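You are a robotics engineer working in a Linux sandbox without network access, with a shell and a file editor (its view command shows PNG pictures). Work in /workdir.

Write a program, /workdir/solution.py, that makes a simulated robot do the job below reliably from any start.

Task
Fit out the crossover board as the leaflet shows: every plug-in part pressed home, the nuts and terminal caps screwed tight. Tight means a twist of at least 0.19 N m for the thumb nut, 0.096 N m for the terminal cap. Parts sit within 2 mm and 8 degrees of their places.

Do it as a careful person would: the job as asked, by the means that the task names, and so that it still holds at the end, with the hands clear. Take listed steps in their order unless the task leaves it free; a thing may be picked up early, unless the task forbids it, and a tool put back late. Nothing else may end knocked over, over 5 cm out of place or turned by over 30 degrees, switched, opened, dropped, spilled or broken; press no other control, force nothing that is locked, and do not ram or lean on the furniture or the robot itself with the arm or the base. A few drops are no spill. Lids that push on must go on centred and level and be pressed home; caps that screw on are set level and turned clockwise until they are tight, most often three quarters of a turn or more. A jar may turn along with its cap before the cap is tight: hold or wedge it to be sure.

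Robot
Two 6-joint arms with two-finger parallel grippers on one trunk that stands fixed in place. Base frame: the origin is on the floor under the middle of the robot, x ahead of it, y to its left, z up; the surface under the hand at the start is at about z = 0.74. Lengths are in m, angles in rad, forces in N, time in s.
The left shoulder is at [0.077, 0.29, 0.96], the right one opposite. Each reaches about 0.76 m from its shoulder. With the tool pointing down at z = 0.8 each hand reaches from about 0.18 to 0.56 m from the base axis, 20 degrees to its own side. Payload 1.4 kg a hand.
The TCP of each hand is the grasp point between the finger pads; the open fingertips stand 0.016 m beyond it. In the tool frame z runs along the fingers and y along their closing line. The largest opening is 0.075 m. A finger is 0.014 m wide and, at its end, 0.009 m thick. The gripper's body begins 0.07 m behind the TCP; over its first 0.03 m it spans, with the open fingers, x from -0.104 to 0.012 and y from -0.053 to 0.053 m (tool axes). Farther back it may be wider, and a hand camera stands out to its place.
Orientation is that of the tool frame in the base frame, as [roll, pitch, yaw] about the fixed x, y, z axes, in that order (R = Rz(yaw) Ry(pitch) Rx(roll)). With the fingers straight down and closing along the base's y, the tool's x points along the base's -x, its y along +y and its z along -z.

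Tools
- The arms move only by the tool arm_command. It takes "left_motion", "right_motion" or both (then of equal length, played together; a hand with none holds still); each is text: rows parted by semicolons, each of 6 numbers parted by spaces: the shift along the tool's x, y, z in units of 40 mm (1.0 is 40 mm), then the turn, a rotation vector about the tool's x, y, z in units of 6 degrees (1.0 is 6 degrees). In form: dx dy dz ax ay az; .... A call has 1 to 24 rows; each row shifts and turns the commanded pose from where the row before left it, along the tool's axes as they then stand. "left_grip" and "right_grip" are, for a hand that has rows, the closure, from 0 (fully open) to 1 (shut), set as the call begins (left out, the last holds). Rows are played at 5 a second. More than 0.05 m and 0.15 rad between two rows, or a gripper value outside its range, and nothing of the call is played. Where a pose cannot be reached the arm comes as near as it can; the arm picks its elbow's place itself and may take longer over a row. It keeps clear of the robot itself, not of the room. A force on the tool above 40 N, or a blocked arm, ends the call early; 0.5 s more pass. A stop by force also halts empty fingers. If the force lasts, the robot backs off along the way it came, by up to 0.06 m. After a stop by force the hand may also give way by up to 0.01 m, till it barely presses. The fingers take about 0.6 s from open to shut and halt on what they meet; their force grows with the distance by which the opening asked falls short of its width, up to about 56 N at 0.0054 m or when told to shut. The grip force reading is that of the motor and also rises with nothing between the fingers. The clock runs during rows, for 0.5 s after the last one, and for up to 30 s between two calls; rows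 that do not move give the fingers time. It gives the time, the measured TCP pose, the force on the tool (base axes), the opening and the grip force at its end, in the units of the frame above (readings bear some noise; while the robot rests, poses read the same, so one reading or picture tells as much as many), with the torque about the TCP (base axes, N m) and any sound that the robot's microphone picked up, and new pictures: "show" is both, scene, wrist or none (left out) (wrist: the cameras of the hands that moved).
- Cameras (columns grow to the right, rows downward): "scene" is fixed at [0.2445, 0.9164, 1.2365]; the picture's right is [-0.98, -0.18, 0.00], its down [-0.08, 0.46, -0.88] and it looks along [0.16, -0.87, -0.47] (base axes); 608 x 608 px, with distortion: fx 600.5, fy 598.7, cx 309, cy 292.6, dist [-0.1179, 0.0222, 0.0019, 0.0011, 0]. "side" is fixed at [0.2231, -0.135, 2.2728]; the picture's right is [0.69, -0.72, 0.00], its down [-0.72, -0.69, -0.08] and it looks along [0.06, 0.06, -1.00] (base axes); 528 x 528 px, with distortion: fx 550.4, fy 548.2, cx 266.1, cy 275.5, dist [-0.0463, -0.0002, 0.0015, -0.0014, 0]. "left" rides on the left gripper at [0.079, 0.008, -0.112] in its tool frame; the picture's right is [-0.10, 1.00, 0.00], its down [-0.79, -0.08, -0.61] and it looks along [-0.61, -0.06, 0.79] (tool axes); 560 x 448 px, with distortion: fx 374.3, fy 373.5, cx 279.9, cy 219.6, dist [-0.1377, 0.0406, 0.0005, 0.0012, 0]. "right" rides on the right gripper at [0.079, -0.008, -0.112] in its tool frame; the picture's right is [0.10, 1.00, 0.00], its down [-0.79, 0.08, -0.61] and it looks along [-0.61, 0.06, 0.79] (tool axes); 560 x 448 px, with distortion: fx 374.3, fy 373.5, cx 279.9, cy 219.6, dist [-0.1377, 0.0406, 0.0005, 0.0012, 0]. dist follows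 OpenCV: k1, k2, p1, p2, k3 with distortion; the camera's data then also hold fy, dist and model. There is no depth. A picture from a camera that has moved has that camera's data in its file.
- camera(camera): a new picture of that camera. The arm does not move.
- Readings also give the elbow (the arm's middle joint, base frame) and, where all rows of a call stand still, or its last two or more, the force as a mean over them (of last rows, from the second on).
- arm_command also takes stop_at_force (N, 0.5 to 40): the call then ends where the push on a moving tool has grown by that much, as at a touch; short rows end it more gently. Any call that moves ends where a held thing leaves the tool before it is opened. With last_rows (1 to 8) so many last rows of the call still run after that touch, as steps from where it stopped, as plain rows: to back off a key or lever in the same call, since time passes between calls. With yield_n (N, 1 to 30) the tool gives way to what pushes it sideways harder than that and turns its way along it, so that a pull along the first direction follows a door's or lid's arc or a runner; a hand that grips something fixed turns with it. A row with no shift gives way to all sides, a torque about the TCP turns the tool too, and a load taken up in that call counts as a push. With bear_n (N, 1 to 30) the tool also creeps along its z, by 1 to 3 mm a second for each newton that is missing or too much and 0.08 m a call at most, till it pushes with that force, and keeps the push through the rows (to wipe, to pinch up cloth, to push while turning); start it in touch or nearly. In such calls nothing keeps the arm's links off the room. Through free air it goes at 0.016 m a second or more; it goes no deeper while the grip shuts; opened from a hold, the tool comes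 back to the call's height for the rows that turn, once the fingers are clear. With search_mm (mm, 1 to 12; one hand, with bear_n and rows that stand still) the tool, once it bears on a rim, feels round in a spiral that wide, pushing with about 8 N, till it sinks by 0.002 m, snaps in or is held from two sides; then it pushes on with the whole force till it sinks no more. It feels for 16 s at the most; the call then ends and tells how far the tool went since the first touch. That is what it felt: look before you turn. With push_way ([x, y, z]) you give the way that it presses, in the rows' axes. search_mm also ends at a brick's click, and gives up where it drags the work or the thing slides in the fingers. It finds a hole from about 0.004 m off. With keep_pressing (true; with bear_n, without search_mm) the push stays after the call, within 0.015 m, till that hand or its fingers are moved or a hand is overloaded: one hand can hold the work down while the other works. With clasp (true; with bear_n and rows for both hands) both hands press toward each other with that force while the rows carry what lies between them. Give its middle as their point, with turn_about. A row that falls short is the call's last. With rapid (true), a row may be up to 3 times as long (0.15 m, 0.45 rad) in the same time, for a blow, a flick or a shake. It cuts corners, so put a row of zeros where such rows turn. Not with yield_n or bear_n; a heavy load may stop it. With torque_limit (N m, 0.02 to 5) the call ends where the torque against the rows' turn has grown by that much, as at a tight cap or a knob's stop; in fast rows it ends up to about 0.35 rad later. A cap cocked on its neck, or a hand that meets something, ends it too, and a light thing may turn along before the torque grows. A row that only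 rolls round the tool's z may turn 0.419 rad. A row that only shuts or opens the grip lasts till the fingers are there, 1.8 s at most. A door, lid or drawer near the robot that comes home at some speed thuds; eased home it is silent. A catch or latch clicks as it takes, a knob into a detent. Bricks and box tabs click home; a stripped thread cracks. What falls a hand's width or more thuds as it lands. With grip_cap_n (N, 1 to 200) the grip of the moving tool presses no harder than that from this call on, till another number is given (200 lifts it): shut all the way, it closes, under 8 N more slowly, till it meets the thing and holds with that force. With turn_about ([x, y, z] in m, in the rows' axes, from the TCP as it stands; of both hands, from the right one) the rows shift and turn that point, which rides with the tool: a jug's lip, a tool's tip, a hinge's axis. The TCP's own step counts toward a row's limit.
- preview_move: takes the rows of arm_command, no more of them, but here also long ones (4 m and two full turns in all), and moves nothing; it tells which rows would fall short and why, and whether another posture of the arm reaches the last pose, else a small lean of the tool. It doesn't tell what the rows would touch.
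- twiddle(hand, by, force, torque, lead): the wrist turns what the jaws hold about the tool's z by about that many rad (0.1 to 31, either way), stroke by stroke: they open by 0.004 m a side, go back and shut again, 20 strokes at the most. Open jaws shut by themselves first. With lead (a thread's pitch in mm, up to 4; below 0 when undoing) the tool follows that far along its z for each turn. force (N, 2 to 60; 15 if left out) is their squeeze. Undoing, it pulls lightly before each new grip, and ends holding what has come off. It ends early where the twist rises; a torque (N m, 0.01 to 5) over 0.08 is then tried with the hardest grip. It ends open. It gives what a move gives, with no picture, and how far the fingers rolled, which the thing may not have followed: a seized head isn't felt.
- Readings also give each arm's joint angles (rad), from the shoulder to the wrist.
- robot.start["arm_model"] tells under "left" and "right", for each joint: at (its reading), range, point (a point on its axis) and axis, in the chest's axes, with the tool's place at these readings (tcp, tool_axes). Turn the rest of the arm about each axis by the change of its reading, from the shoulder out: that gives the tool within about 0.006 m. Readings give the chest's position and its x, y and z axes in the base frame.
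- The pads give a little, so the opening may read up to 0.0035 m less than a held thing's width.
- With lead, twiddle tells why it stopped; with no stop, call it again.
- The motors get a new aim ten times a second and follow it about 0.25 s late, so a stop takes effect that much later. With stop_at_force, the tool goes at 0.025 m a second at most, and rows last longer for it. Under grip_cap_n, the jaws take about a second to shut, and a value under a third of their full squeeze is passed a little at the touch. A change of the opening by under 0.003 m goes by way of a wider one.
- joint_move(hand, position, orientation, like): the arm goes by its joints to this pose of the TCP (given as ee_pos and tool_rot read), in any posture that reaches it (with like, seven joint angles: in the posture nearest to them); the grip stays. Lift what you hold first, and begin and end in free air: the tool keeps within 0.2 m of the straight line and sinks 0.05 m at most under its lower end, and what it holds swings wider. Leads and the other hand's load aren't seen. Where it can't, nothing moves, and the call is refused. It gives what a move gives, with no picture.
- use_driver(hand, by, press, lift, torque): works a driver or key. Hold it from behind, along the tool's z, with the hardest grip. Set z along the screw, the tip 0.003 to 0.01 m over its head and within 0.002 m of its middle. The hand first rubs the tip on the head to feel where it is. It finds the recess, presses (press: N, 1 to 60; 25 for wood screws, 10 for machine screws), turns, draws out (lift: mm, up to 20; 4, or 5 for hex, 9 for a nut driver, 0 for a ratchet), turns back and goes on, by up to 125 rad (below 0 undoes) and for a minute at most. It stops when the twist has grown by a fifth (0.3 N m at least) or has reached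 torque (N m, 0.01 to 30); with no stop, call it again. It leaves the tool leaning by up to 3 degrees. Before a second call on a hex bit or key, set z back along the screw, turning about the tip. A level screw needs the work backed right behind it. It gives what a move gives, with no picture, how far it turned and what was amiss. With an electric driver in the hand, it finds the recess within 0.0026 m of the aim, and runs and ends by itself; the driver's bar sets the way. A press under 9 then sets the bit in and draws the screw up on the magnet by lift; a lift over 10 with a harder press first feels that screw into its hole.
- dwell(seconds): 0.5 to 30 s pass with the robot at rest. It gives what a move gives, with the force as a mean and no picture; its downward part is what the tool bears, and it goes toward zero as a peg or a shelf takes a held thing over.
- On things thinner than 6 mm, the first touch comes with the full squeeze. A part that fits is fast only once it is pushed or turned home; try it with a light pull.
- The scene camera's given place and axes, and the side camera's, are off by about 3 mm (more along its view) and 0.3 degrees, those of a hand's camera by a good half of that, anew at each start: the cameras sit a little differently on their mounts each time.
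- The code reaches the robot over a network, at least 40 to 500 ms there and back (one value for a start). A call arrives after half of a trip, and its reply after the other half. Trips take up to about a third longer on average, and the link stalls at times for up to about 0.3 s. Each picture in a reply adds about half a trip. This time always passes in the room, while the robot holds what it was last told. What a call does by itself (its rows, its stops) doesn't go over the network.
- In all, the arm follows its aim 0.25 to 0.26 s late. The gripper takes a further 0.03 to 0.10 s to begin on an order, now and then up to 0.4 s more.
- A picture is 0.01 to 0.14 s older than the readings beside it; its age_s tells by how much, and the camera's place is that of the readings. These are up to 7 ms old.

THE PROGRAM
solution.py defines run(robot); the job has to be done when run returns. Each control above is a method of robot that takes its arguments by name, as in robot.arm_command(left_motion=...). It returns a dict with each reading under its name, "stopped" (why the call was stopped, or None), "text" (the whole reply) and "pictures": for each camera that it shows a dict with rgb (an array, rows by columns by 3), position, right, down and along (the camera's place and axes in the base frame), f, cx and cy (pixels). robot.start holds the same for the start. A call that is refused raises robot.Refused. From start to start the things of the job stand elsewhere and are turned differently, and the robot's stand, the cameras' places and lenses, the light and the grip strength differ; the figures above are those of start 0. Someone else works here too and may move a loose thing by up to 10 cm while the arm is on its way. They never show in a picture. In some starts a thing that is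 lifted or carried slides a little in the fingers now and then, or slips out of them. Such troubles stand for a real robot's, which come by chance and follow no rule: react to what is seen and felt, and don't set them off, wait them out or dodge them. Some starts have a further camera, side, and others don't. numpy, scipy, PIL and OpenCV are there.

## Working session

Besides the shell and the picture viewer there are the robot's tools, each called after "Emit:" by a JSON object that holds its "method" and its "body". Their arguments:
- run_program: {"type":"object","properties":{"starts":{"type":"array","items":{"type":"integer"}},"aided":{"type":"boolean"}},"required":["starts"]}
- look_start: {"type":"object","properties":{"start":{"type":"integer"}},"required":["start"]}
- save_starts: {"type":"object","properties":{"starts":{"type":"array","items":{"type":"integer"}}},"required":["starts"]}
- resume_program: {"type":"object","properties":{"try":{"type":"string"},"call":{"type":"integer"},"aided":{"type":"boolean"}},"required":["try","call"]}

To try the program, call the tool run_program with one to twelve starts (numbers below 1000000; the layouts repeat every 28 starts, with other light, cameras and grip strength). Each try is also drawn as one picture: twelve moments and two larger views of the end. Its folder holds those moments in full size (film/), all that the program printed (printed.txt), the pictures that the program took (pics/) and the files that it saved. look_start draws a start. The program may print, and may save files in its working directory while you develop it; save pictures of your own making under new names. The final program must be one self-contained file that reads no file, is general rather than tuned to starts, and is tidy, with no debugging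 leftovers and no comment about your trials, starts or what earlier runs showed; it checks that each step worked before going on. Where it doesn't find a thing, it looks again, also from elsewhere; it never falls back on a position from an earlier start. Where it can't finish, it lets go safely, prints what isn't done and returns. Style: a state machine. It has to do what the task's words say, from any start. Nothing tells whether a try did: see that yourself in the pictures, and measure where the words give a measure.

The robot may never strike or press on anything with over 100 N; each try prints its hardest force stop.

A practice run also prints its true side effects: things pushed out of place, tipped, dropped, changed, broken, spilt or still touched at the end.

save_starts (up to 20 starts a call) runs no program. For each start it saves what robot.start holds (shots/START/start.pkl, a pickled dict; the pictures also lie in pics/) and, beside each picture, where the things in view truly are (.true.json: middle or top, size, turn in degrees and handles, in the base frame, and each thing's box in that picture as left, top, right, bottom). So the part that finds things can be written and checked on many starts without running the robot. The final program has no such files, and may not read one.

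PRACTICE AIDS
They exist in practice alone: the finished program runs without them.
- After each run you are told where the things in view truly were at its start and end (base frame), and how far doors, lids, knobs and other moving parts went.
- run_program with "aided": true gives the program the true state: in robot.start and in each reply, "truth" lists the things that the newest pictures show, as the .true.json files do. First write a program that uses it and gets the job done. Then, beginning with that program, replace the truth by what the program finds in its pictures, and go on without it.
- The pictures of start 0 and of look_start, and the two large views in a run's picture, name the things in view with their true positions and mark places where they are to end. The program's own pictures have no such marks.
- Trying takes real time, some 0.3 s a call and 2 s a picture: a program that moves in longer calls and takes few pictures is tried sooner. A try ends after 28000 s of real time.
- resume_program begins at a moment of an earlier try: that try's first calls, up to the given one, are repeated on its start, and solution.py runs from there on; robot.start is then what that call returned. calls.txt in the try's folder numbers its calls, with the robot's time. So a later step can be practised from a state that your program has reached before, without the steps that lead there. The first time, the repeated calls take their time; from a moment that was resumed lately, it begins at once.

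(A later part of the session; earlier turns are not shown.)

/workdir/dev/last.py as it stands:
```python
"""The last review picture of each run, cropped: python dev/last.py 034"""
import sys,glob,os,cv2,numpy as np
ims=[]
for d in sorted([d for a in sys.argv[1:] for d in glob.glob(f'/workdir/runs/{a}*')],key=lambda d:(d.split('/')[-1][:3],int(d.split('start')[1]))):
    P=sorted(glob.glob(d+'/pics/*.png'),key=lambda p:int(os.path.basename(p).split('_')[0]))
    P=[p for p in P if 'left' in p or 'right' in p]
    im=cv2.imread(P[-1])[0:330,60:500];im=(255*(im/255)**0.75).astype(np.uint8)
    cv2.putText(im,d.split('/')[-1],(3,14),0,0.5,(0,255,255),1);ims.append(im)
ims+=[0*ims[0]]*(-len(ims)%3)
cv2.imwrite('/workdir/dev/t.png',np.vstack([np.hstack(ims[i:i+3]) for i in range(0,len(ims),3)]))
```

Emit:
{"method": "run_program", "body": {"starts": [151,152,153,154,155,156,157,159,160,161,162,163], "aided": true}}

```text
start 151: the program ran to its end; ended at 2000 s after 817 calls; force stops 0; side effects: none; picture: runs/040_start151/film.png
truly, at the start (base frame, m): large coil middle [0.35, -0.344, 0.753], turned 152.0 degrees; medium coil middle [0.379, -0.457, 0.751], turned 163.0 degrees; small coil middle [0.526, -0.393, 0.749], turned 58.0 degrees; film capacitor middle [0.303, 0.407, 0.748], turned 45.0 degrees; box capacitor middle [0.594, 0.285, 0.746], turned -124.0 degrees; film capacitor middle [0.36, 0.491, 0.748], turned -170.0 degrees; can capacitor middle [0.529, 0.099, 0.751], turned -79.0 degrees; cement resistor middle [0.407, 0.16, 0.752], turned -132.0 degrees; power resistor middle [0.292, 0.179, 0.746], turned -29.0 degrees; cement resistor middle [0.397, 0.391, 0.746], turned -80.0 degrees; tweeter fuse middle [0.504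, 0.219, 0.745], turned 55.0 degrees; link plug middle [0.568, 0.227, 0.746], turned 165.0 degrees; load plug middle [0.266, 0.0, 0.749], turned -27.0 degrees; thumb nut middle [0.633, -0.235, 0.746], turned 92.0 degrees; thumb nut middle [0.425, -0.205, 0.746], turned 15.0 degrees; thumb nut middle [0.37, -0.262, 0.746], turned -162.0 degrees
truly, at the end (base frame, m): large coil middle [0.455, 0.075, 0.769], turned -87.0 degrees; medium coil middle [0.455, -0.011, 0.767], turned 34.0 degrees; small coil middle [0.454, -0.086, 0.765], turned 95.0 degrees; film capacitor middle [0.39, -0.015, 0.774], turned -90.0 degrees; box capacitor middle [0.39, 0.035, 0.771], turned 90.0 degrees; film capacitor middle [0.39, 0.085, 0.774], turned -90.0 degrees; can capacitor middle [0.39, -0.065, 0.777], turned -90.0 degrees; cement resistor middle [0.338, -0.015, 0.774], turned -90.0 degrees; power resistor middle [0.338, 0.035, 0.776], turned -90.0 degrees; cement resistor middle [0.338, 0.085, 0.774], turned 90.0 degrees; tweeter fuse middle [0.338, -0.07, 0.771], turned -90.0 degrees; link plug middle [0.39, -0.108, 0.772], turned -90.0 degrees; load plug middle [0.338, -0.135, 0.772], turned 90.0 degrees; thumb nut middle [0.455, -0.01, 0.784], turned -175.0 degrees; thumb nut middle [0.455, 0.075, 0.788], turned -12.0 degrees; thumb nut middle [0.455, -0.085, 0.78], turned -141.0 degrees
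FIT: the tweeter fuse has moved in the fingers
FIT: the tweeter fuse does not go in

start 152: the program ran to its end; ended at 2209 s after 798 calls; force stops 0; side effects: none; picture: runs/040_start152/film.png
truly, at the start (base frame, m): large coil middle [0.367, -0.274, 0.753], turned -150.0 degrees; medium coil middle [0.333, -0.366, 0.751], turned 54.0 degrees; small coil middle [0.538, -0.033, 0.749], turned 127.0 degrees; film capacitor middle [0.443, 0.471, 0.748], turned -83.0 degrees; box capacitor middle [0.278, -0.044, 0.746], turned -46.0 degrees; film capacitor middle [0.384, 0.155, 0.748], turned 179.0 degrees; can capacitor middle [0.477, 0.242, 0.751], turned 11.0 degrees; cement resistor middle [0.617, 0.224, 0.746], turned 38.0 degrees; power resistor middle [0.306, 0.34, 0.746], turned 82.0 degrees; cement resistor middle [0.499, 0.311, 0.746], turned 36.0 degrees; tweeter fuse middle [0.332, 0.511, 0.745], turned 79.0 degrees; link plug middle [0.581, 0.049, 0.746], turned 4.0 degrees; load plug middle [0.271, 0.072, 0.749], turned -179.0 degrees; thumb nut middle [0.477, -0.338, 0.746], turned 98.0 degrees; thumb nut middle [0.526, -0.197, 0.746], turned 167.0 degrees; thumb nut middle [0.259, -0.28, 0.746], turned 93.0 degrees
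truly, at the end (base frame, m): large coil middle [0.455, 0.074, 0.769], turned 180.0 degrees; medium coil middle [0.455, -0.011, 0.767], turned -58.0 degrees; small coil middle [0.455, -0.086, 0.765], turned 129.0 degrees; film capacitor middle [0.39, -0.015, 0.774], turned -90.0 degrees; box capacitor middle [0.39, 0.035, 0.771], turned 90.0 degrees; film capacitor middle [0.39, 0.085, 0.774], turned -90.0 degrees; can capacitor middle [0.39, -0.065, 0.777], turned -90.0 degrees; cement resistor middle [0.338, -0.015, 0.774], turned -90.0 degrees; power resistor middle [0.338, 0.035, 0.776], turned 90.0 degrees; cement resistor middle [0.338, 0.085, 0.774], turned 90.0 degrees; tweeter fuse middle [0.338, -0.07, 0.771], turned 90.0 degrees; link plug middle [0.39, -0.108, 0.772], turned -90.0 degrees; load plug middle [0.338, -0.135, 0.772], turned -90.0 degrees; thumb nut middle [0.455, -0.01, 0.784], turned -163.0 degrees; thumb nut middle [0.455, 0.075, 0.788], turned -112.0 degrees; thumb nut middle [0.455, -0.085, 0.78], turned -125.0 degrees

start 153: the program ran to its end; ended at 2509 s after 933 calls; force stops 0; side effects: none; picture: runs/040_start153/film.png
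truly, at the start (base frame, m): large coil middle [0.315, -0.487, 0.753], turned -47.0 degrees; medium coil middle [0.541, -0.212, 0.751], turned 43.0 degrees; small coil middle [0.275, -0.052, 0.749], turned 161.0 degrees; film capacitor middle [0.277, 0.225, 0.748], turned -140.0 degrees; box capacitor middle [0.516, 0.129, 0.753], turned -178.0 degrees; film capacitor middle [0.278, 0.294, 0.748], turned 59.0 degrees; can capacitor middle [0.33, 0.194, 0.751], turned -89.0 degrees; cement resistor middle [0.551, 0.354, 0.746], turned -113.0 degrees; power resistor middle [0.43, 0.19, 0.759], turned -90.0 degrees; cement resistor middle [0.516, 0.221, 0.746], turned -47.0 degrees; tweeter fuse middle [0.278, 0.345, 0.745], turned -17.0 degrees; link plug middle [0.286, 0.002, 0.751], turned -80.0 degrees; load plug middle [0.274, 0.391, 0.749], turned -45.0 degrees; thumb nut middle [0.557, -0.077, 0.746], turned -78.0 degrees; thumb nut middle [0.471, -0.216, 0.746], turned -120.0 degrees; thumb nut middle [0.338, -0.203, 0.746], turned 8.0 degrees
truly, at the end (base frame, m): large coil middle [0.454, 0.125, 0.769], turned 103.0 degrees; medium coil middle [0.455, 0.04, 0.767], turned -137.0 degrees; small coil middle [0.455, -0.036, 0.765], turned 86.0 degrees; film capacitor middle [0.39, 0.035, 0.774], turned -90.0 degrees; box capacitor middle [0.39, 0.085, 0.771], turned 90.0 degrees; film capacitor middle [0.39, 0.135, 0.774], turned 90.0 degrees; can capacitor middle [0.39, -0.015, 0.777], turned 90.0 degrees; cement resistor middle [0.338, 0.035, 0.774], turned 90.0 degrees; power resistor middle [0.338, 0.085, 0.776], turned -90.0 degrees; cement resistor middle [0.338, 0.135, 0.774], turned -90.0 degrees; tweeter fuse middle [0.338, -0.02, 0.771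], turned -90.0 degrees; link plug middle [0.39, -0.058, 0.772], turned 90.0 degrees; load plug middle [0.338, -0.085, 0.772], turned -90.0 degrees; thumb nut middle [0.455, 0.125, 0.788], turned -25.0 degrees; thumb nut middle [0.455, -0.035, 0.78], turned 41.0 degrees; thumb nut middle [0.455, 0.04, 0.784], turned 122.0 degrees
FIT: a move was stopped in row 8 (right hand): the held thing left the tool; the commanded pose is now the measured one
PICK: the film capacitor is not where it was

start 154: the program ran to its end; ended at 2094 s after 865 calls; force stops 0; side effects: none; picture: runs/040_start154/film.png
truly, at the start (base frame, m): large coil middle [0.336, -0.48, 0.753], turned -47.0 degrees; medium coil middle [0.424, -0.32, 0.751], turned -133.0 degrees; small coil middle [0.32, -0.183, 0.749], turned 164.0 degrees; film capacitor middle [0.44, 0.318, 0.748], turned -160.0 degrees; box capacitor middle [0.219, -0.02, 0.746], turned 52.0 degrees; film capacitor middle [0.252, 0.41, 0.748], turned 73.0 degrees; can capacitor middle [0.525, 0.297, 0.751], turned 124.0 degrees; cement resistor middle [0.442, 0.425, 0.746], turned -11.0 degrees; power resistor middle [0.23, 0.36, 0.746], turned -175.0 degrees; cement resistor middle [0.271, 0.495, 0.746], turned -153.0 degrees; tweeter fuse middle [0.459, 0.207, 0.745], turned -119.0 degrees; link plug middle [0.512, 0.044, 0.746], turned -171.0 degrees; load plug middle [0.25, 0.272, 0.749], turned -44.0 degrees; thumb nut middle [0.396, -0.241, 0.746], turned -5.0 degrees; thumb nut middle [0.287, -0.312, 0.746], turned 84.0 degrees; thumb nut middle [0.233, -0.094, 0.746], turned -32.0 degrees
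truly, at the end (base frame, m): large coil middle [0.405, 0.124, 0.769], turned -54.0 degrees; medium coil middle [0.404, 0.04, 0.767], turned 85.0 degrees; small coil middle [0.404, -0.036, 0.765], turned -60.0 degrees; film capacitor middle [0.34, 0.035, 0.774], turned -90.0 degrees; box capacitor middle [0.34, 0.085, 0.771], turned 90.0 degrees; film capacitor middle [0.34, 0.135, 0.774], turned -90.0 degrees; can capacitor middle [0.34, -0.015, 0.777], turned 90.0 degrees; cement resistor middle [0.288, 0.135, 0.774], turned -90.0 degrees; power resistor middle [0.288, 0.085, 0.776], turned 90.0 degrees; cement resistor middle [0.288, 0.035, 0.774], turned 90.0 degrees; tweeter fuse middle [0.288, -0.02, 0.771], turned -90.0 degrees; link plug middle [0.34, -0.058, 0.772], turned 90.0 degrees; load plug middle [0.288, -0.085, 0.772], turned -90.0 degrees; thumb nut middle [0.405, 0.125, 0.788], turned 115.0 degrees; thumb nut middle [0.405, 0.04, 0.784], turned -154.0 degrees; thumb nut middle [0.405, -0.035, 0.78], turned 77.0 degrees
FIT: the part has slipped out of the fingers

start 155: the program ran to its end; ended at 2093 s after 834 calls; force stops 0; side effects: none; picture: runs/040_start155/film.png
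truly, at the start (base frame, m): large coil middle [0.46, -0.267, 0.753], turned -113.0 degrees; medium coil middle [0.674, -0.187, 0.751], turned -89.0 degrees; small coil middle [0.566, -0.333, 0.749], turned 117.0 degrees; film capacitor middle [0.489, 0.504, 0.748], turned -130.0 degrees; box capacitor middle [0.278, 0.22, 0.746], turned 174.0 degrees; film capacitor middle [0.299, 0.324, 0.748], turned -174.0 degrees; can capacitor middle [0.579, 0.48, 0.751], turned 156.0 degrees; cement resistor middle [0.539, 0.282, 0.746], turned 119.0 degrees; power resistor middle [0.558, 0.356, 0.746], turned -14.0 degrees; cement resistor middle [0.386, 0.345, 0.746], turned 82.0 degrees; tweeter fuse middle [0.282, 0.134, 0.745], turned -96.0 degrees; link plug middle [0.281, 0.069, 0.746], turned 141.0 degrees; load plug middle [0.291, 0.377, 0.749], turned -25.0 degrees; thumb nut middle [0.554, 0.029, 0.746], turned 157.0 degrees; thumb nut middle [0.326, -0.282, 0.746], turned 46.0 degrees; thumb nut middle [0.33, -0.408, 0.746], turned -11.0 degrees
truly, at the end (base frame, m): large coil middle [0.455, 0.174, 0.769], turned -16.0 degrees; medium coil middle [0.455, 0.091, 0.767], turned -59.0 degrees; small coil middle [0.454, 0.015, 0.765], turned 5.0 degrees; film capacitor middle [0.39, 0.185, 0.774], turned 90.0 degrees; box capacitor middle [0.39, 0.135, 0.771], turned 90.0 degrees; film capacitor middle [0.39, 0.085, 0.774], turned 90.0 degrees; can capacitor middle [0.39, 0.035, 0.777], turned 90.0 degrees; cement resistor middle [0.338, 0.085, 0.774], turned 90.0 degrees; power resistor middle [0.338, 0.135, 0.776], turned -90.0 degrees; cement resistor middle [0.338, 0.185, 0.774], turned 90.0 degrees; tweeter fuse middle [0.338, 0.03, 0.771], turned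 90.0 degrees; link plug middle [0.39, -0.008, 0.772], turned 90.0 degrees; load plug middle [0.338, -0.035, 0.772], turned -90.0 degrees; thumb nut middle [0.455, 0.175, 0.788], turned -106.0 degrees; thumb nut middle [0.455, 0.09, 0.784], turned 48.0 degrees; thumb nut middle [0.455, 0.015, 0.78], turned 30.0 degrees
PICK: the red terminal cap is not where it was

start 156: the program ran to its end; ended at 2121 s after 906 calls; force stops 0; side effects: none; picture: runs/040_start156/film.png
truly, at the start (base frame, m): large coil middle [0.42, -0.26, 0.753], turned -76.0 degrees; medium coil middle [0.347, -0.091, 0.751], turned 151.0 degrees; small coil middle [0.403, -0.181, 0.749], turned 161.0 degrees; film capacitor middle [0.63, 0.169, 0.748], turned 70.0 degrees; box capacitor middle [0.588, 0.618, 0.746], turned -106.0 degrees; film capacitor middle [0.324, 0.491, 0.748], turned 113.0 degrees; can capacitor middle [0.591, 0.332, 0.751], turned -94.0 degrees; cement resistor middle [0.373, 0.605, 0.746], turned -20.0 degrees; power resistor middle [0.63, 0.539, 0.746], turned 124.0 degrees; cement resistor middle [0.564, 0.272, 0.751], turned 89.0 degrees; tweeter fuse middle [0.547, 0.558, 0.745], turned 7.0 degrees; link plug middle [0.606, 0.231, 0.746], turned -23.0 degrees; load plug middle [0.349, 0.447, 0.749], turned -48.0 degrees; thumb nut middle [0.61, 0.069, 0.746], turned -145.0 degrees; thumb nut middle [0.501, -0.165, 0.746], turned 142.0 degrees; thumb nut middle [0.576, 0.019, 0.746], turned 105.0 degrees
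truly, at the end (base frame, m): large coil middle [0.504, 0.225, 0.769], turned -1.0 degrees; medium coil middle [0.505, 0.14, 0.767], turned 17.0 degrees; small coil middle [0.505, 0.065, 0.765], turned 125.0 degrees; film capacitor middle [0.44, 0.235, 0.773], turned -90.0 degrees; box capacitor middle [0.44, 0.185, 0.771], turned 90.0 degrees; film capacitor middle [0.44, 0.135, 0.774], turned -90.0 degrees; can capacitor middle [0.44, 0.085, 0.777], turned -90.0 degrees; cement resistor middle [0.388, 0.135, 0.774], turned 90.0 degrees; power resistor middle [0.388, 0.185, 0.776], turned -90.0 degrees; cement resistor middle [0.388, 0.235, 0.774], turned 90.0 degrees; tweeter fuse middle [0.388, 0.08, 0.771], turned 90.0 degrees; link plug middle [0.44, 0.042, 0.772], turned 90.0 degrees; load plug middle [0.388, 0.015, 0.772], turned -90.0 degrees; thumb nut middle [0.505, 0.065, 0.78], turned -109.0 degrees; thumb nut middle [0.505, 0.225, 0.788], turned -131.0 degrees; thumb nut middle [0.505, 0.14, 0.784], turned 163.0 degrees
FIT: the cement resistor does not go in

start 157: the program ran to its end; ended at 2260 s after 815 calls; force stops 0; side effects: none; picture: runs/040_start157/film.png
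truly, at the start (base frame, m): large coil middle [0.655, -0.424, 0.753], turned -133.0 degrees; medium coil middle [0.459, -0.382, 0.751], turned 146.0 degrees; small coil middle [0.587, -0.304, 0.749], turned -19.0 degrees; film capacitor middle [0.348, 0.308, 0.748], turned 57.0 degrees; box capacitor middle [0.603, -0.076, 0.746], turned -29.0 degrees; film capacitor middle [0.615, 0.25, 0.748], turned 152.0 degrees; can capacitor middle [0.442, 0.219, 0.751], turned 177.0 degrees; cement resistor middle [0.54, 0.431, 0.746], turned -50.0 degrees; power resistor middle [0.43, 0.464, 0.746], turned 41.0 degrees; cement resistor middle [0.61, 0.083, 0.746], turned -51.0 degrees; tweeter fuse middle [0.466, 0.331, 0.754], turned -79.0 degrees; link plug middle [0.347, 0.233, 0.746], turned -143.0 degrees; load plug middle [0.419, 0.139, 0.752], turned 180.0 degrees; thumb nut middle [0.598, -0.237, 0.746], turned -54.0 degrees; thumb nut middle [0.397, -0.288, 0.746], turned -166.0 degrees; thumb nut middle [0.348, -0.424, 0.746], turned -38.0 degrees
truly, at the end (base frame, m): large coil middle [0.505, 0.075, 0.769], turned -81.0 degrees; medium coil middle [0.505, -0.011, 0.767], turned -11.0 degrees; small coil middle [0.505, -0.085, 0.765], turned 26.0 degrees; film capacitor middle [0.44, -0.015, 0.774], turned -90.0 degrees; box capacitor middle [0.44, 0.035, 0.771], turned -90.0 degrees; film capacitor middle [0.44, 0.085, 0.774], turned 90.0 degrees; can capacitor middle [0.44, -0.065, 0.777], turned -90.0 degrees; cement resistor middle [0.388, 0.085, 0.774], turned -90.0 degrees; power resistor middle [0.388, 0.035, 0.776], turned -90.0 degrees; cement resistor middle [0.388, -0.015, 0.774], turned 90.0 degrees; tweeter fuse middle [0.388, -0.07,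 0.771], turned -90.0 degrees; link plug middle [0.44, -0.108, 0.772], turned -90.0 degrees; load plug middle [0.388, -0.135, 0.772], turned 90.0 degrees; thumb nut middle [0.505, 0.075, 0.788], turned 17.0 degrees; thumb nut middle [0.505, -0.085, 0.78], turned -102.0 degrees; thumb nut middle [0.505, -0.01, 0.784], turned 114.0 degrees
FIT: the thumb nut has moved in the fingers
FIT: the thumb nut has moved in the fingers
PICK: the fingers have missed the link plug

start 159: the program ran to its end; ended at 2245 s after 802 calls; force stops 0; side effects: none; picture: runs/040_start159/film.png
truly, at the start (base frame, m): large coil middle [0.447, -0.347, 0.753], turned -140.0 degrees; medium coil middle [0.298, -0.167, 0.751], turned 114.0 degrees; small coil middle [0.393, -0.233, 0.749], turned 82.0 degrees; film capacitor middle [0.29, 0.316, 0.748], turned 89.0 degrees; box capacitor middle [0.552, 0.341, 0.746], turned 54.0 degrees; film capacitor middle [0.509, 0.256, 0.748], turned 104.0 degrees; can capacitor middle [0.281, 0.509, 0.751], turned -119.0 degrees; cement resistor middle [0.513, 0.19, 0.753], turned 1.0 degrees; power resistor middle [0.513, 0.135, 0.754], turned 34.0 degrees; cement resistor middle [0.352, 0.521, 0.746], turned 141.0 degrees; tweeter fuse middle [0.293, 0.394, 0.745], turned 151.0 degrees; link plug middle [0.31, 0.262, 0.746], turned -43.0 degrees; load plug middle [0.497, 0.356, 0.749], turned 131.0 degrees; thumb nut middle [0.435, -0.172, 0.746], turned 47.0 degrees; thumb nut middle [0.526, -0.242, 0.746], turned -168.0 degrees; thumb nut middle [0.57, -0.336, 0.746], turned 172.0 degrees
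truly, at the end (base frame, m): large coil middle [0.455, 0.174, 0.769], turned -42.0 degrees; medium coil middle [0.455, 0.09, 0.767], turned 144.0 degrees; small coil middle [0.455, 0.015, 0.765], turned -75.0 degrees; film capacitor middle [0.39, 0.085, 0.774], turned -90.0 degrees; box capacitor middle [0.39, 0.135, 0.771], turned -90.0 degrees; film capacitor middle [0.39, 0.185, 0.774], turned -90.0 degrees; can capacitor middle [0.39, 0.035, 0.777], turned -90.0 degrees; cement resistor middle [0.338, 0.085, 0.774], turned 90.0 degrees; power resistor middle [0.338, 0.135, 0.776], turned 90.0 degrees; cement resistor middle [0.338, 0.185, 0.774], turned 90.0 degrees; tweeter fuse middle [0.338, 0.029, 0.771], turned -90.0 degrees; link plug middle [0.39, -0.008, 0.772], turned -90.0 degrees; load plug middle [0.338, -0.035, 0.772], turned 90.0 degrees; thumb nut middle [0.455, 0.175, 0.788], turned 145.0 degrees; thumb nut middle [0.455, 0.09, 0.784], turned -92.0 degrees; thumb nut middle [0.455, 0.015, 0.78], turned -72.0 degrees

start 160: the program ran to its end; ended at 2037 s after 845 calls; force stops 0; side effects: none; picture: runs/040_start160/film.png
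truly, at the start (base frame, m): large coil middle [0.371, -0.326, 0.753], turned -112.0 degrees; medium coil middle [0.569, -0.314, 0.751], turned 86.0 degrees; small coil middle [0.69, -0.2, 0.749], turned 84.0 degrees; film capacitor middle [0.688, 0.349, 0.748], turned -115.0 degrees; box capacitor middle [0.616, 0.162, 0.746], turned -87.0 degrees; film capacitor middle [0.331, 0.306, 0.748], turned -158.0 degrees; can capacitor middle [0.456, 0.31, 0.756], turned -90.0 degrees; cement resistor middle [0.441, 0.387, 0.746], turned -114.0 degrees; power resistor middle [0.55, 0.298, 0.746], turned -4.0 degrees; cement resistor middle [0.47, 0.587, 0.746], turned -54.0 degrees; tweeter fuse middle [0.594, 0.373, 0.745], turned -157.0 degrees; link plug middle [0.324, 0.05, 0.746], turned 71.0 degrees; load plug middle [0.555, 0.239, 0.755], turned -174.0 degrees; thumb nut middle [0.382, -0.106, 0.746], turned -86.0 degrees; thumb nut middle [0.516, -0.135, 0.746], turned 15.0 degrees; thumb nut middle [0.592, -0.022, 0.746], turned 75.0 degrees
truly, at the end (base frame, m): large coil middle [0.504, 0.175, 0.769], turned -6.0 degrees; medium coil middle [0.504, 0.09, 0.767], turned -177.0 degrees; small coil middle [0.505, 0.015, 0.765], turned 107.0 degrees; film capacitor middle [0.44, 0.185, 0.774], turned -90.0 degrees; box capacitor middle [0.44, 0.135, 0.771], turned -90.0 degrees; film capacitor middle [0.44, 0.085, 0.773], turned -90.0 degrees; can capacitor middle [0.44, 0.036, 0.777], turned -90.0 degrees; cement resistor middle [0.388, 0.185, 0.774], turned 90.0 degrees; power resistor middle [0.388, 0.135, 0.776], turned -90.0 degrees; cement resistor middle [0.388, 0.085, 0.774], turned -90.0 degrees; tweeter fuse middle [0.388, 0.03, 0.771], turned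 -90.0 degrees; link plug middle [0.44, -0.008, 0.772], turned 90.0 degrees; load plug middle [0.388, -0.035, 0.772], turned 90.0 degrees; thumb nut middle [0.505, 0.015, 0.78], turned 90.0 degrees; thumb nut middle [0.505, 0.09, 0.784], turned 129.0 degrees; terminal cap middle [0.512, -0.054, 0.778], turned -74.0 degrees

start 161: the program ran to its end; ended at 1968 s after 795 calls; force stops 0; side effects: none; picture: runs/040_start161/film.png
truly, at the start (base frame, m): large coil middle [0.411, -0.3, 0.753], turned 28.0 degrees; medium coil middle [0.604, -0.372, 0.751], turned -6.0 degrees; small coil middle [0.402, -0.457, 0.749], turned 97.0 degrees; film capacitor middle [0.393, 0.196, 0.748], turned 56.0 degrees; box capacitor middle [0.501, 0.147, 0.746], turned 124.0 degrees; film capacitor middle [0.264, 0.177, 0.748], turned -134.0 degrees; can capacitor middle [0.598, -0.02, 0.751], turned -175.0 degrees; cement resistor middle [0.546, -0.003, 0.746], turned -47.0 degrees; power resistor middle [0.386, 0.413, 0.746], turned 71.0 degrees; cement resistor middle [0.51, 0.291, 0.746], turned 101.0 degrees; tweeter fuse middle [0.557, 0.167, 0.745], turned -7.0 degrees; link plug middle [0.594, 0.062, 0.746], turned -144.0 degrees; load plug middle [0.44, 0.425, 0.749], turned -124.0 degrees; thumb nut middle [0.264, -0.16, 0.746], turned -99.0 degrees; thumb nut middle [0.411, -0.532, 0.746], turned -111.0 degrees; thumb nut middle [0.527, -0.235, 0.746], turned 132.0 degrees
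truly, at the end (base frame, m): large coil middle [0.456, 0.025, 0.769], turned -126.0 degrees; medium coil middle [0.454, -0.06, 0.767], turned 56.0 degrees; small coil middle [0.455, -0.136, 0.765], turned 134.0 degrees; film capacitor middle [0.39, -0.065, 0.774], turned -90.0 degrees; box capacitor middle [0.39, -0.015, 0.771], turned -90.0 degrees; film capacitor middle [0.39, 0.035, 0.774], turned 90.0 degrees; can capacitor middle [0.39, -0.115, 0.777], turned -90.0 degrees; cement resistor middle [0.338, -0.065, 0.774], turned 90.0 degrees; power resistor middle [0.338, -0.015, 0.776], turned 90.0 degrees; cement resistor middle [0.338, 0.035, 0.774], turned 90.0 degrees; tweeter fuse middle [0.338, -0.12, 0.771], turned 90.0 degrees; link plug middle [0.39, -0.158, 0.772], turned 90.0 degrees; load plug middle [0.338, -0.185, 0.773], turned -90.0 degrees; thumb nut middle [0.455, -0.135, 0.78], turned -4.0 degrees; thumb nut middle [0.455, -0.06, 0.784], turned -9.0 degrees; thumb nut middle [0.455, 0.025, 0.788], turned -160.0 degrees

start 162: the program ran to its end; ended at 1882 s after 800 calls; force stops 0; side effects: none; picture: runs/040_start162/film.png
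truly, at the start (base frame, m): large coil middle [0.401, -0.354, 0.753], turned -154.0 degrees; medium coil middle [0.454, -0.444, 0.751], turned 177.0 degrees; small coil middle [0.419, -0.276, 0.749], turned 93.0 degrees; film capacitor middle [0.397, 0.116, 0.748], turned -148.0 degrees; box capacitor middle [0.59, 0.109, 0.746], turned 178.0 degrees; film capacitor middle [0.493, 0.153, 0.748], turned -100.0 degrees; can capacitor middle [0.299, 0.452, 0.751], turned 0.0 degrees; cement resistor middle [0.52, 0.237, 0.746], turned 114.0 degrees; power resistor middle [0.555, 0.371, 0.746], turned 70.0 degrees; cement resistor middle [0.385, 0.348, 0.746], turned 41.0 degrees; tweeter fuse middle [0.634, 0.278, 0.745], turned 42.0 degrees; link plug middle [0.443, 0.088, 0.751], turned -179.0 degrees; load plug middle [0.532, 0.051, 0.749], turned -126.0 degrees; thumb nut middle [0.321, -0.276, 0.746], turned -54.0 degrees; thumb nut middle [0.327, -0.491, 0.746], turned 160.0 degrees; thumb nut middle [0.395, -0.483, 0.746], turned 132.0 degrees
truly, at the end (base frame, m): large coil middle [0.455, 0.025, 0.769], turned -71.0 degrees; medium coil middle [0.454, -0.06, 0.767], turned -138.0 degrees; small coil middle [0.455, -0.134, 0.765], turned -95.0 degrees; film capacitor middle [0.39, -0.065, 0.774], turned -90.0 degrees; box capacitor middle [0.39, -0.015, 0.771], turned 90.0 degrees; film capacitor middle [0.39, 0.035, 0.774], turned 90.0 degrees; can capacitor middle [0.39, -0.115, 0.777], turned -90.0 degrees; cement resistor middle [0.338, 0.035, 0.774], turned 90.0 degrees; power resistor middle [0.338, -0.015, 0.776], turned 90.0 degrees; cement resistor middle [0.338, -0.065, 0.774], turned 90.0 degrees; tweeter fuse middle [0.338, -0.12, 0.771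], turned 90.0 degrees; link plug middle [0.39, -0.158, 0.772], turned -90.0 degrees; load plug middle [0.338, -0.185, 0.772], turned -90.0 degrees; thumb nut middle [0.455, -0.06, 0.784], turned 111.0 degrees; thumb nut middle [0.455, -0.135, 0.78], turned 0.0 degrees; thumb nut middle [0.455, 0.025, 0.788], turned -162.0 degrees
PICK: the fingers have met something

start 163: the program ran to its end; ended at 1972 s after 842 calls; force stops 0; side effects: none; picture: runs/040_start163/film.png
truly, at the start (base frame, m): large coil middle [0.463, -0.243, 0.753], turned -3.0 degrees; medium coil middle [0.355, -0.341, 0.751], turned -110.0 degrees; small coil middle [0.222, 0.164, 0.749], turned -2.0 degrees; film capacitor middle [0.445, 0.424, 0.748], turned 54.0 degrees; box capacitor middle [0.215, 0.045, 0.746], turned 170.0 degrees; film capacitor middle [0.289, 0.242, 0.752], turned 178.0 degrees; can capacitor middle [0.397, 0.534, 0.751], turned 29.0 degrees; cement resistor middle [0.249, 0.241, 0.746], turned -162.0 degrees; power resistor middle [0.359, 0.331, 0.746], turned 171.0 degrees; cement resistor middle [0.377, 0.579, 0.746], turned 32.0 degrees; tweeter fuse middle [0.245, 0.436, 0.745], turned -83.0 degrees; link plug middle [0.338, 0.408, 0.746], turned 28.0 degrees; load plug middle [0.256, 0.315, 0.749], turned 139.0 degrees; thumb nut middle [0.549, -0.293, 0.746], turned -156.0 degrees; thumb nut middle [0.255, -0.36, 0.746], turned -52.0 degrees; thumb nut middle [0.226, -0.281, 0.746], turned -119.0 degrees
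truly, at the end (base frame, m): large coil middle [0.405, 0.175, 0.769], turned -11.0 degrees; medium coil middle [0.405, 0.089, 0.767], turned -79.0 degrees; small coil middle [0.404, 0.015, 0.765], turned -137.0 degrees; film capacitor middle [0.34, 0.185, 0.774], turned -90.0 degrees; box capacitor middle [0.34, 0.135, 0.771], turned -90.0 degrees; film capacitor middle [0.34, 0.085, 0.774], turned 90.0 degrees; can capacitor middle [0.34, 0.035, 0.777], turned -90.0 degrees; cement resistor middle [0.288, 0.185, 0.774], turned -90.0 degrees; power resistor middle [0.288, 0.135, 0.776], turned 90.0 degrees; cement resistor middle [0.288, 0.085, 0.774], turned 90.0 degrees; tweeter fuse middle [0.288, 0.029, 0.771], turned -90.0 degrees; link plug middle [0.34, -0.008, 0.772], turned -90.0 degrees; load plug middle [0.288, -0.035, 0.772], turned 90.0 degrees; thumb nut middle [0.405, 0.09, 0.784], turned -75.0 degrees; thumb nut middle [0.405, 0.175, 0.788], turned 15.0 degrees; thumb nut middle [0.405, 0.015, 0.78], turned 47.0 degrees
PICK: the fingers have met something
```

```bash
cd /workdir && python dev/last.py 040; grep "seen thumb" runs/040_start160/log.txt | tail -3; ls runs/040_start160 runs/040_start160/film
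```

```text
    seen thumb  True 2 0.88 0.89 [0.2, 0.1, -0.2] h 0.0 TRUE [0.3, -0.4, 0.2] yaw -37 tilt 0 vs 0
    seen thumb  True 2 0.8 0.96 [0.2, 0.1, -0.9] h 0.0 TRUE [0.3, -0.4, 0.2] yaw 39 tilt 0 vs 0
    seen thumb  True 2 0.85 0.85 [0.1, 0.1, -0.1] h 0.0 TRUE [0.3, -0.4, 0.2] yaw 0 tilt 0 vs 0
runs/040_start160:
calls.pkl
calls.txt
film
film.png
fits.pkl
log.txt
pics
printed.txt
solution.py

runs/040_start160/film:
00_0s.png
01_50s.png
02_105s.png
03_183s.png
04_293s.png
05_477s.png
06_677s.png
07_888s.png
08_1104s.png
09_1360s.png
10_1672s.png
11_2037s.png
```

View /workdir/dev/t.png

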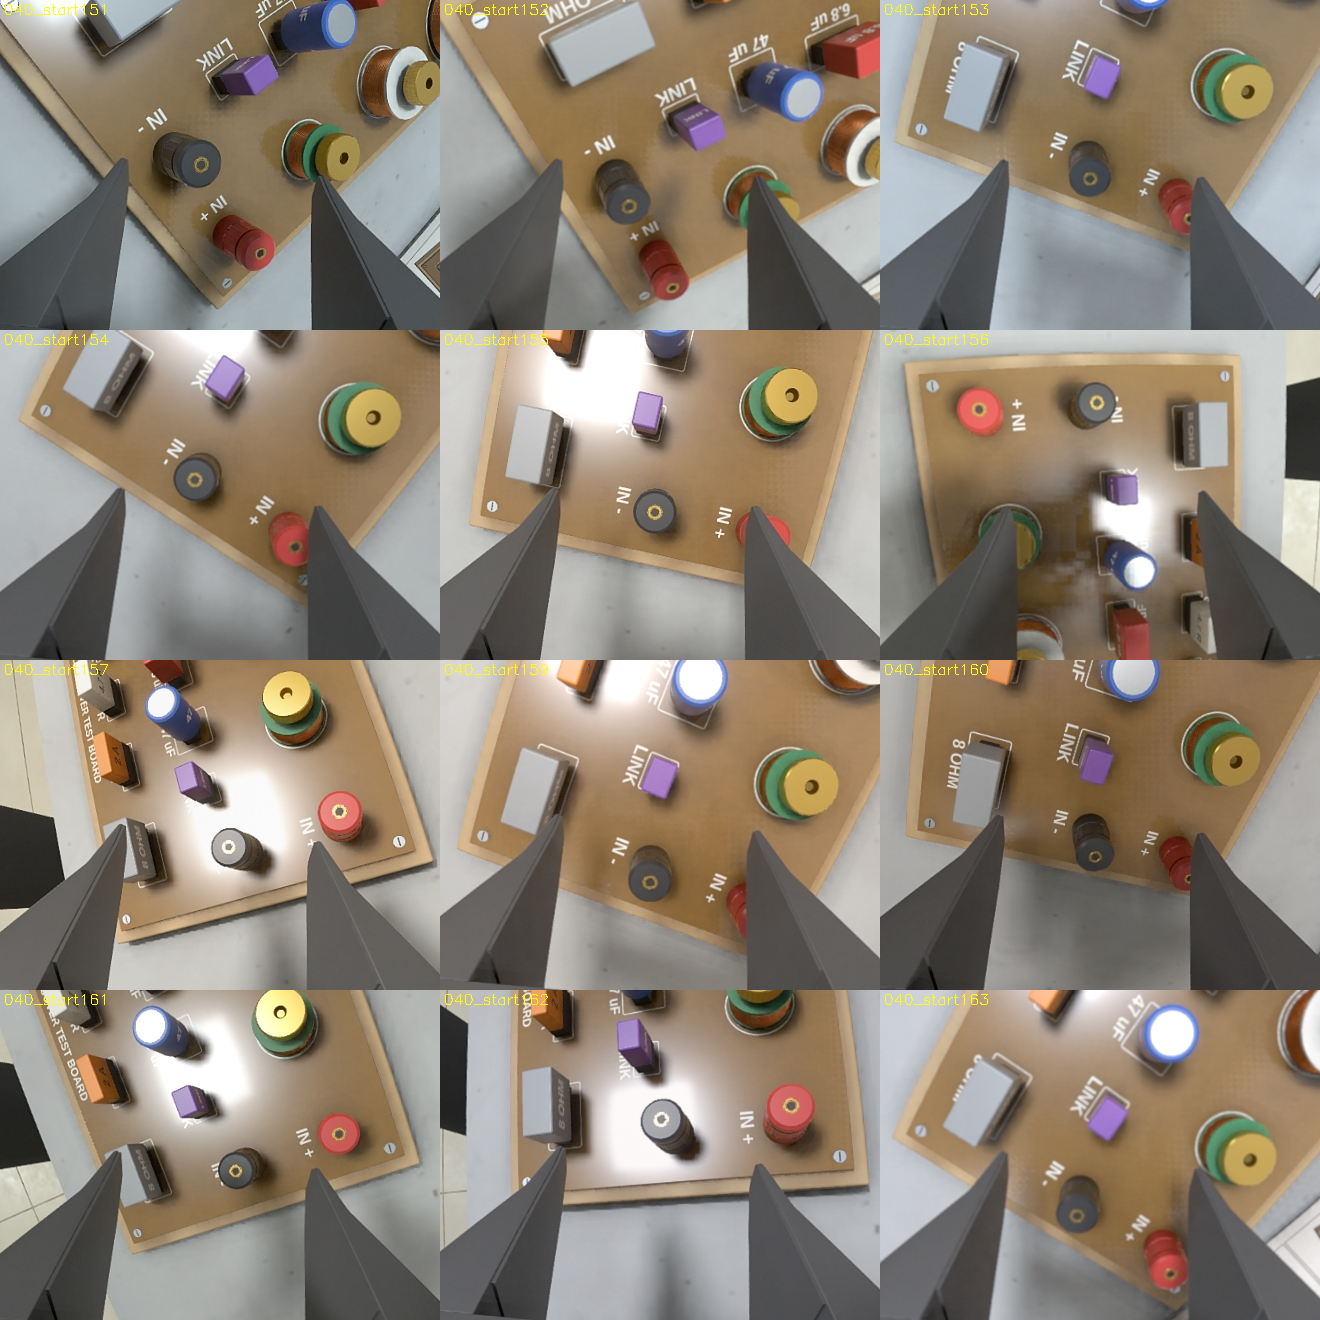

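View /workdir/runs/040_start160/film.png

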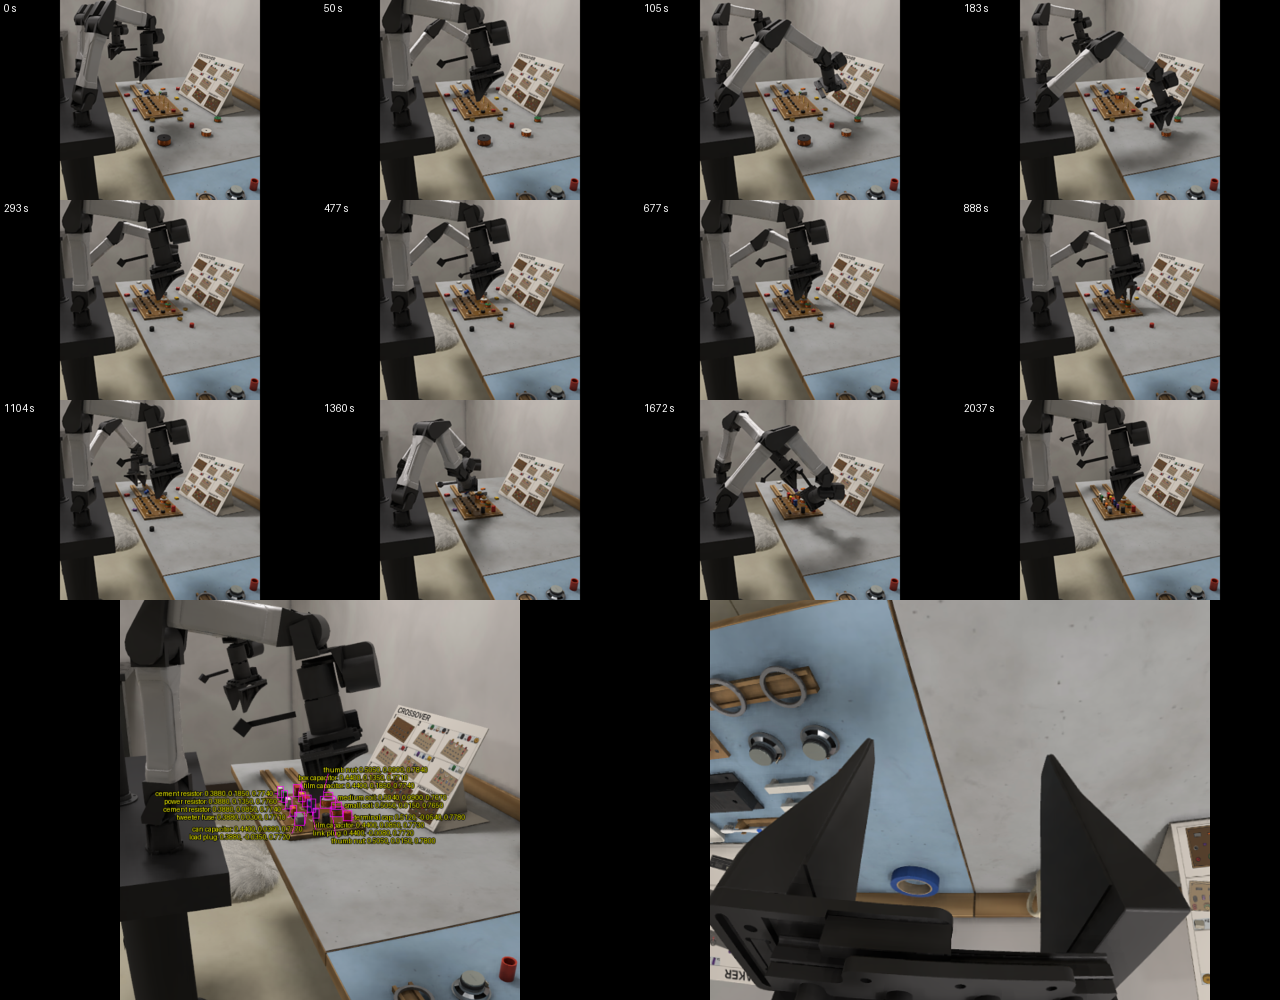

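```bash
cd /workdir; ls; wc -l src/*.py; cat dev/build.py; cat dev/last.py
```

```text
dev
fits.pkl
holds.pkl
pics
runs
shots
solution.py
src
start0
   135 src/a_geom.py
   147 src/b_model.py
   290 src/c_view.py
   105 src/d_calib.py
    88 src/e_hand.py
   277 src/f_fit.py
    95 src/f_paint.py
    76 src/g_space.py
   283 src/h_rig.py
   199 src/i_move.py
   372 src/j_grasp.py
   269 src/k_see.py
   250 src/l_work.py
   173 src/m_fit.py
   216 src/n_main.py
  2975 total
import sys,re,glob,os
os.chdir('/workdir')
files=sorted(glob.glob('src/[a-z]_*.py'))
args=sys.argv[1:]
upto=[a for a in args if len(a)==1]
if upto: files=[f for f in files if f[4]<=upto[0]]
extra=[a for a in args if len(a)>1]
parts=[];imports=[]
head=open('src/head.txt').read() if os.path.exists('src/head.txt') else ''
for f in files+extra:
    body=[]
    for line in open(f).read().splitlines():
        if re.match(r'from ([a-z]_\w+|harness) import \*',line): continue
        if re.match(r'(import|from) ',line):
            if line not in imports: imports.append(line)
            continue
        body.append(line)
    parts.append('\n'.join(body).strip('\n'))
merged={}
for l in imports:
    m=re.match(r'from (\S+) import (.*)',l)
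    if m: merged.setdefault(m[1],set()).update(m[2].split(', '))
imports=[l for l in imports if l.startswith('import')]+[f"from {k} import {', '.join(sorted(v))}" for k,v in merged.items()]
std=[l for l in imports if not re.search('numpy|cv2|scipy',l)];ext=[l for l in imports if l not in std]
key=lambda l:(l.startswith('from'),l)
open('solution.py','w').write(head+'\n'.join(sorted(std,key=key))+'\n\n'+'\n'.join(sorted(ext,key=key))+'\n\n'+'\n\n\n'.join(parts)+'\n')
compile(open('solution.py').read(),'solution.py','exec')
print(len(open('solution.py').read().splitlines()),'lines')
"""The last review picture of each run, cropped: python dev/last.py 034"""
import sys,glob,os,cv2,numpy as np
ims=[]
for d in sorted([d for a in sys.argv[1:] for d in glob.glob(f'/workdir/runs/{a}*')],key=lambda d:(d.split('/')[-1][:3],int(d.split('start')[1]))):
    P=sorted(glob.glob(d+'/pics/*.png'),key=lambda p:int(os.path.basename(p).split('_')[0]))
    P=[p for p in P if 'left' in p or 'right' in p]
    im=cv2.imread(P[-1])[0:330,60:500];im=(255*(im/255)**0.75).astype(np.uint8)
    cv2.putText(im,d.split('/')[-1],(3,14),0,0.5,(0,255,255),1);ims.append(im)
ims+=[0*ims[0]]*(-len(ims)%3)
cv2.imwrite('/workdir/dev/t.png',np.vstack([np.hstack(ims[i:i+3]) for i in range(0,len(ims),3)]))
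```

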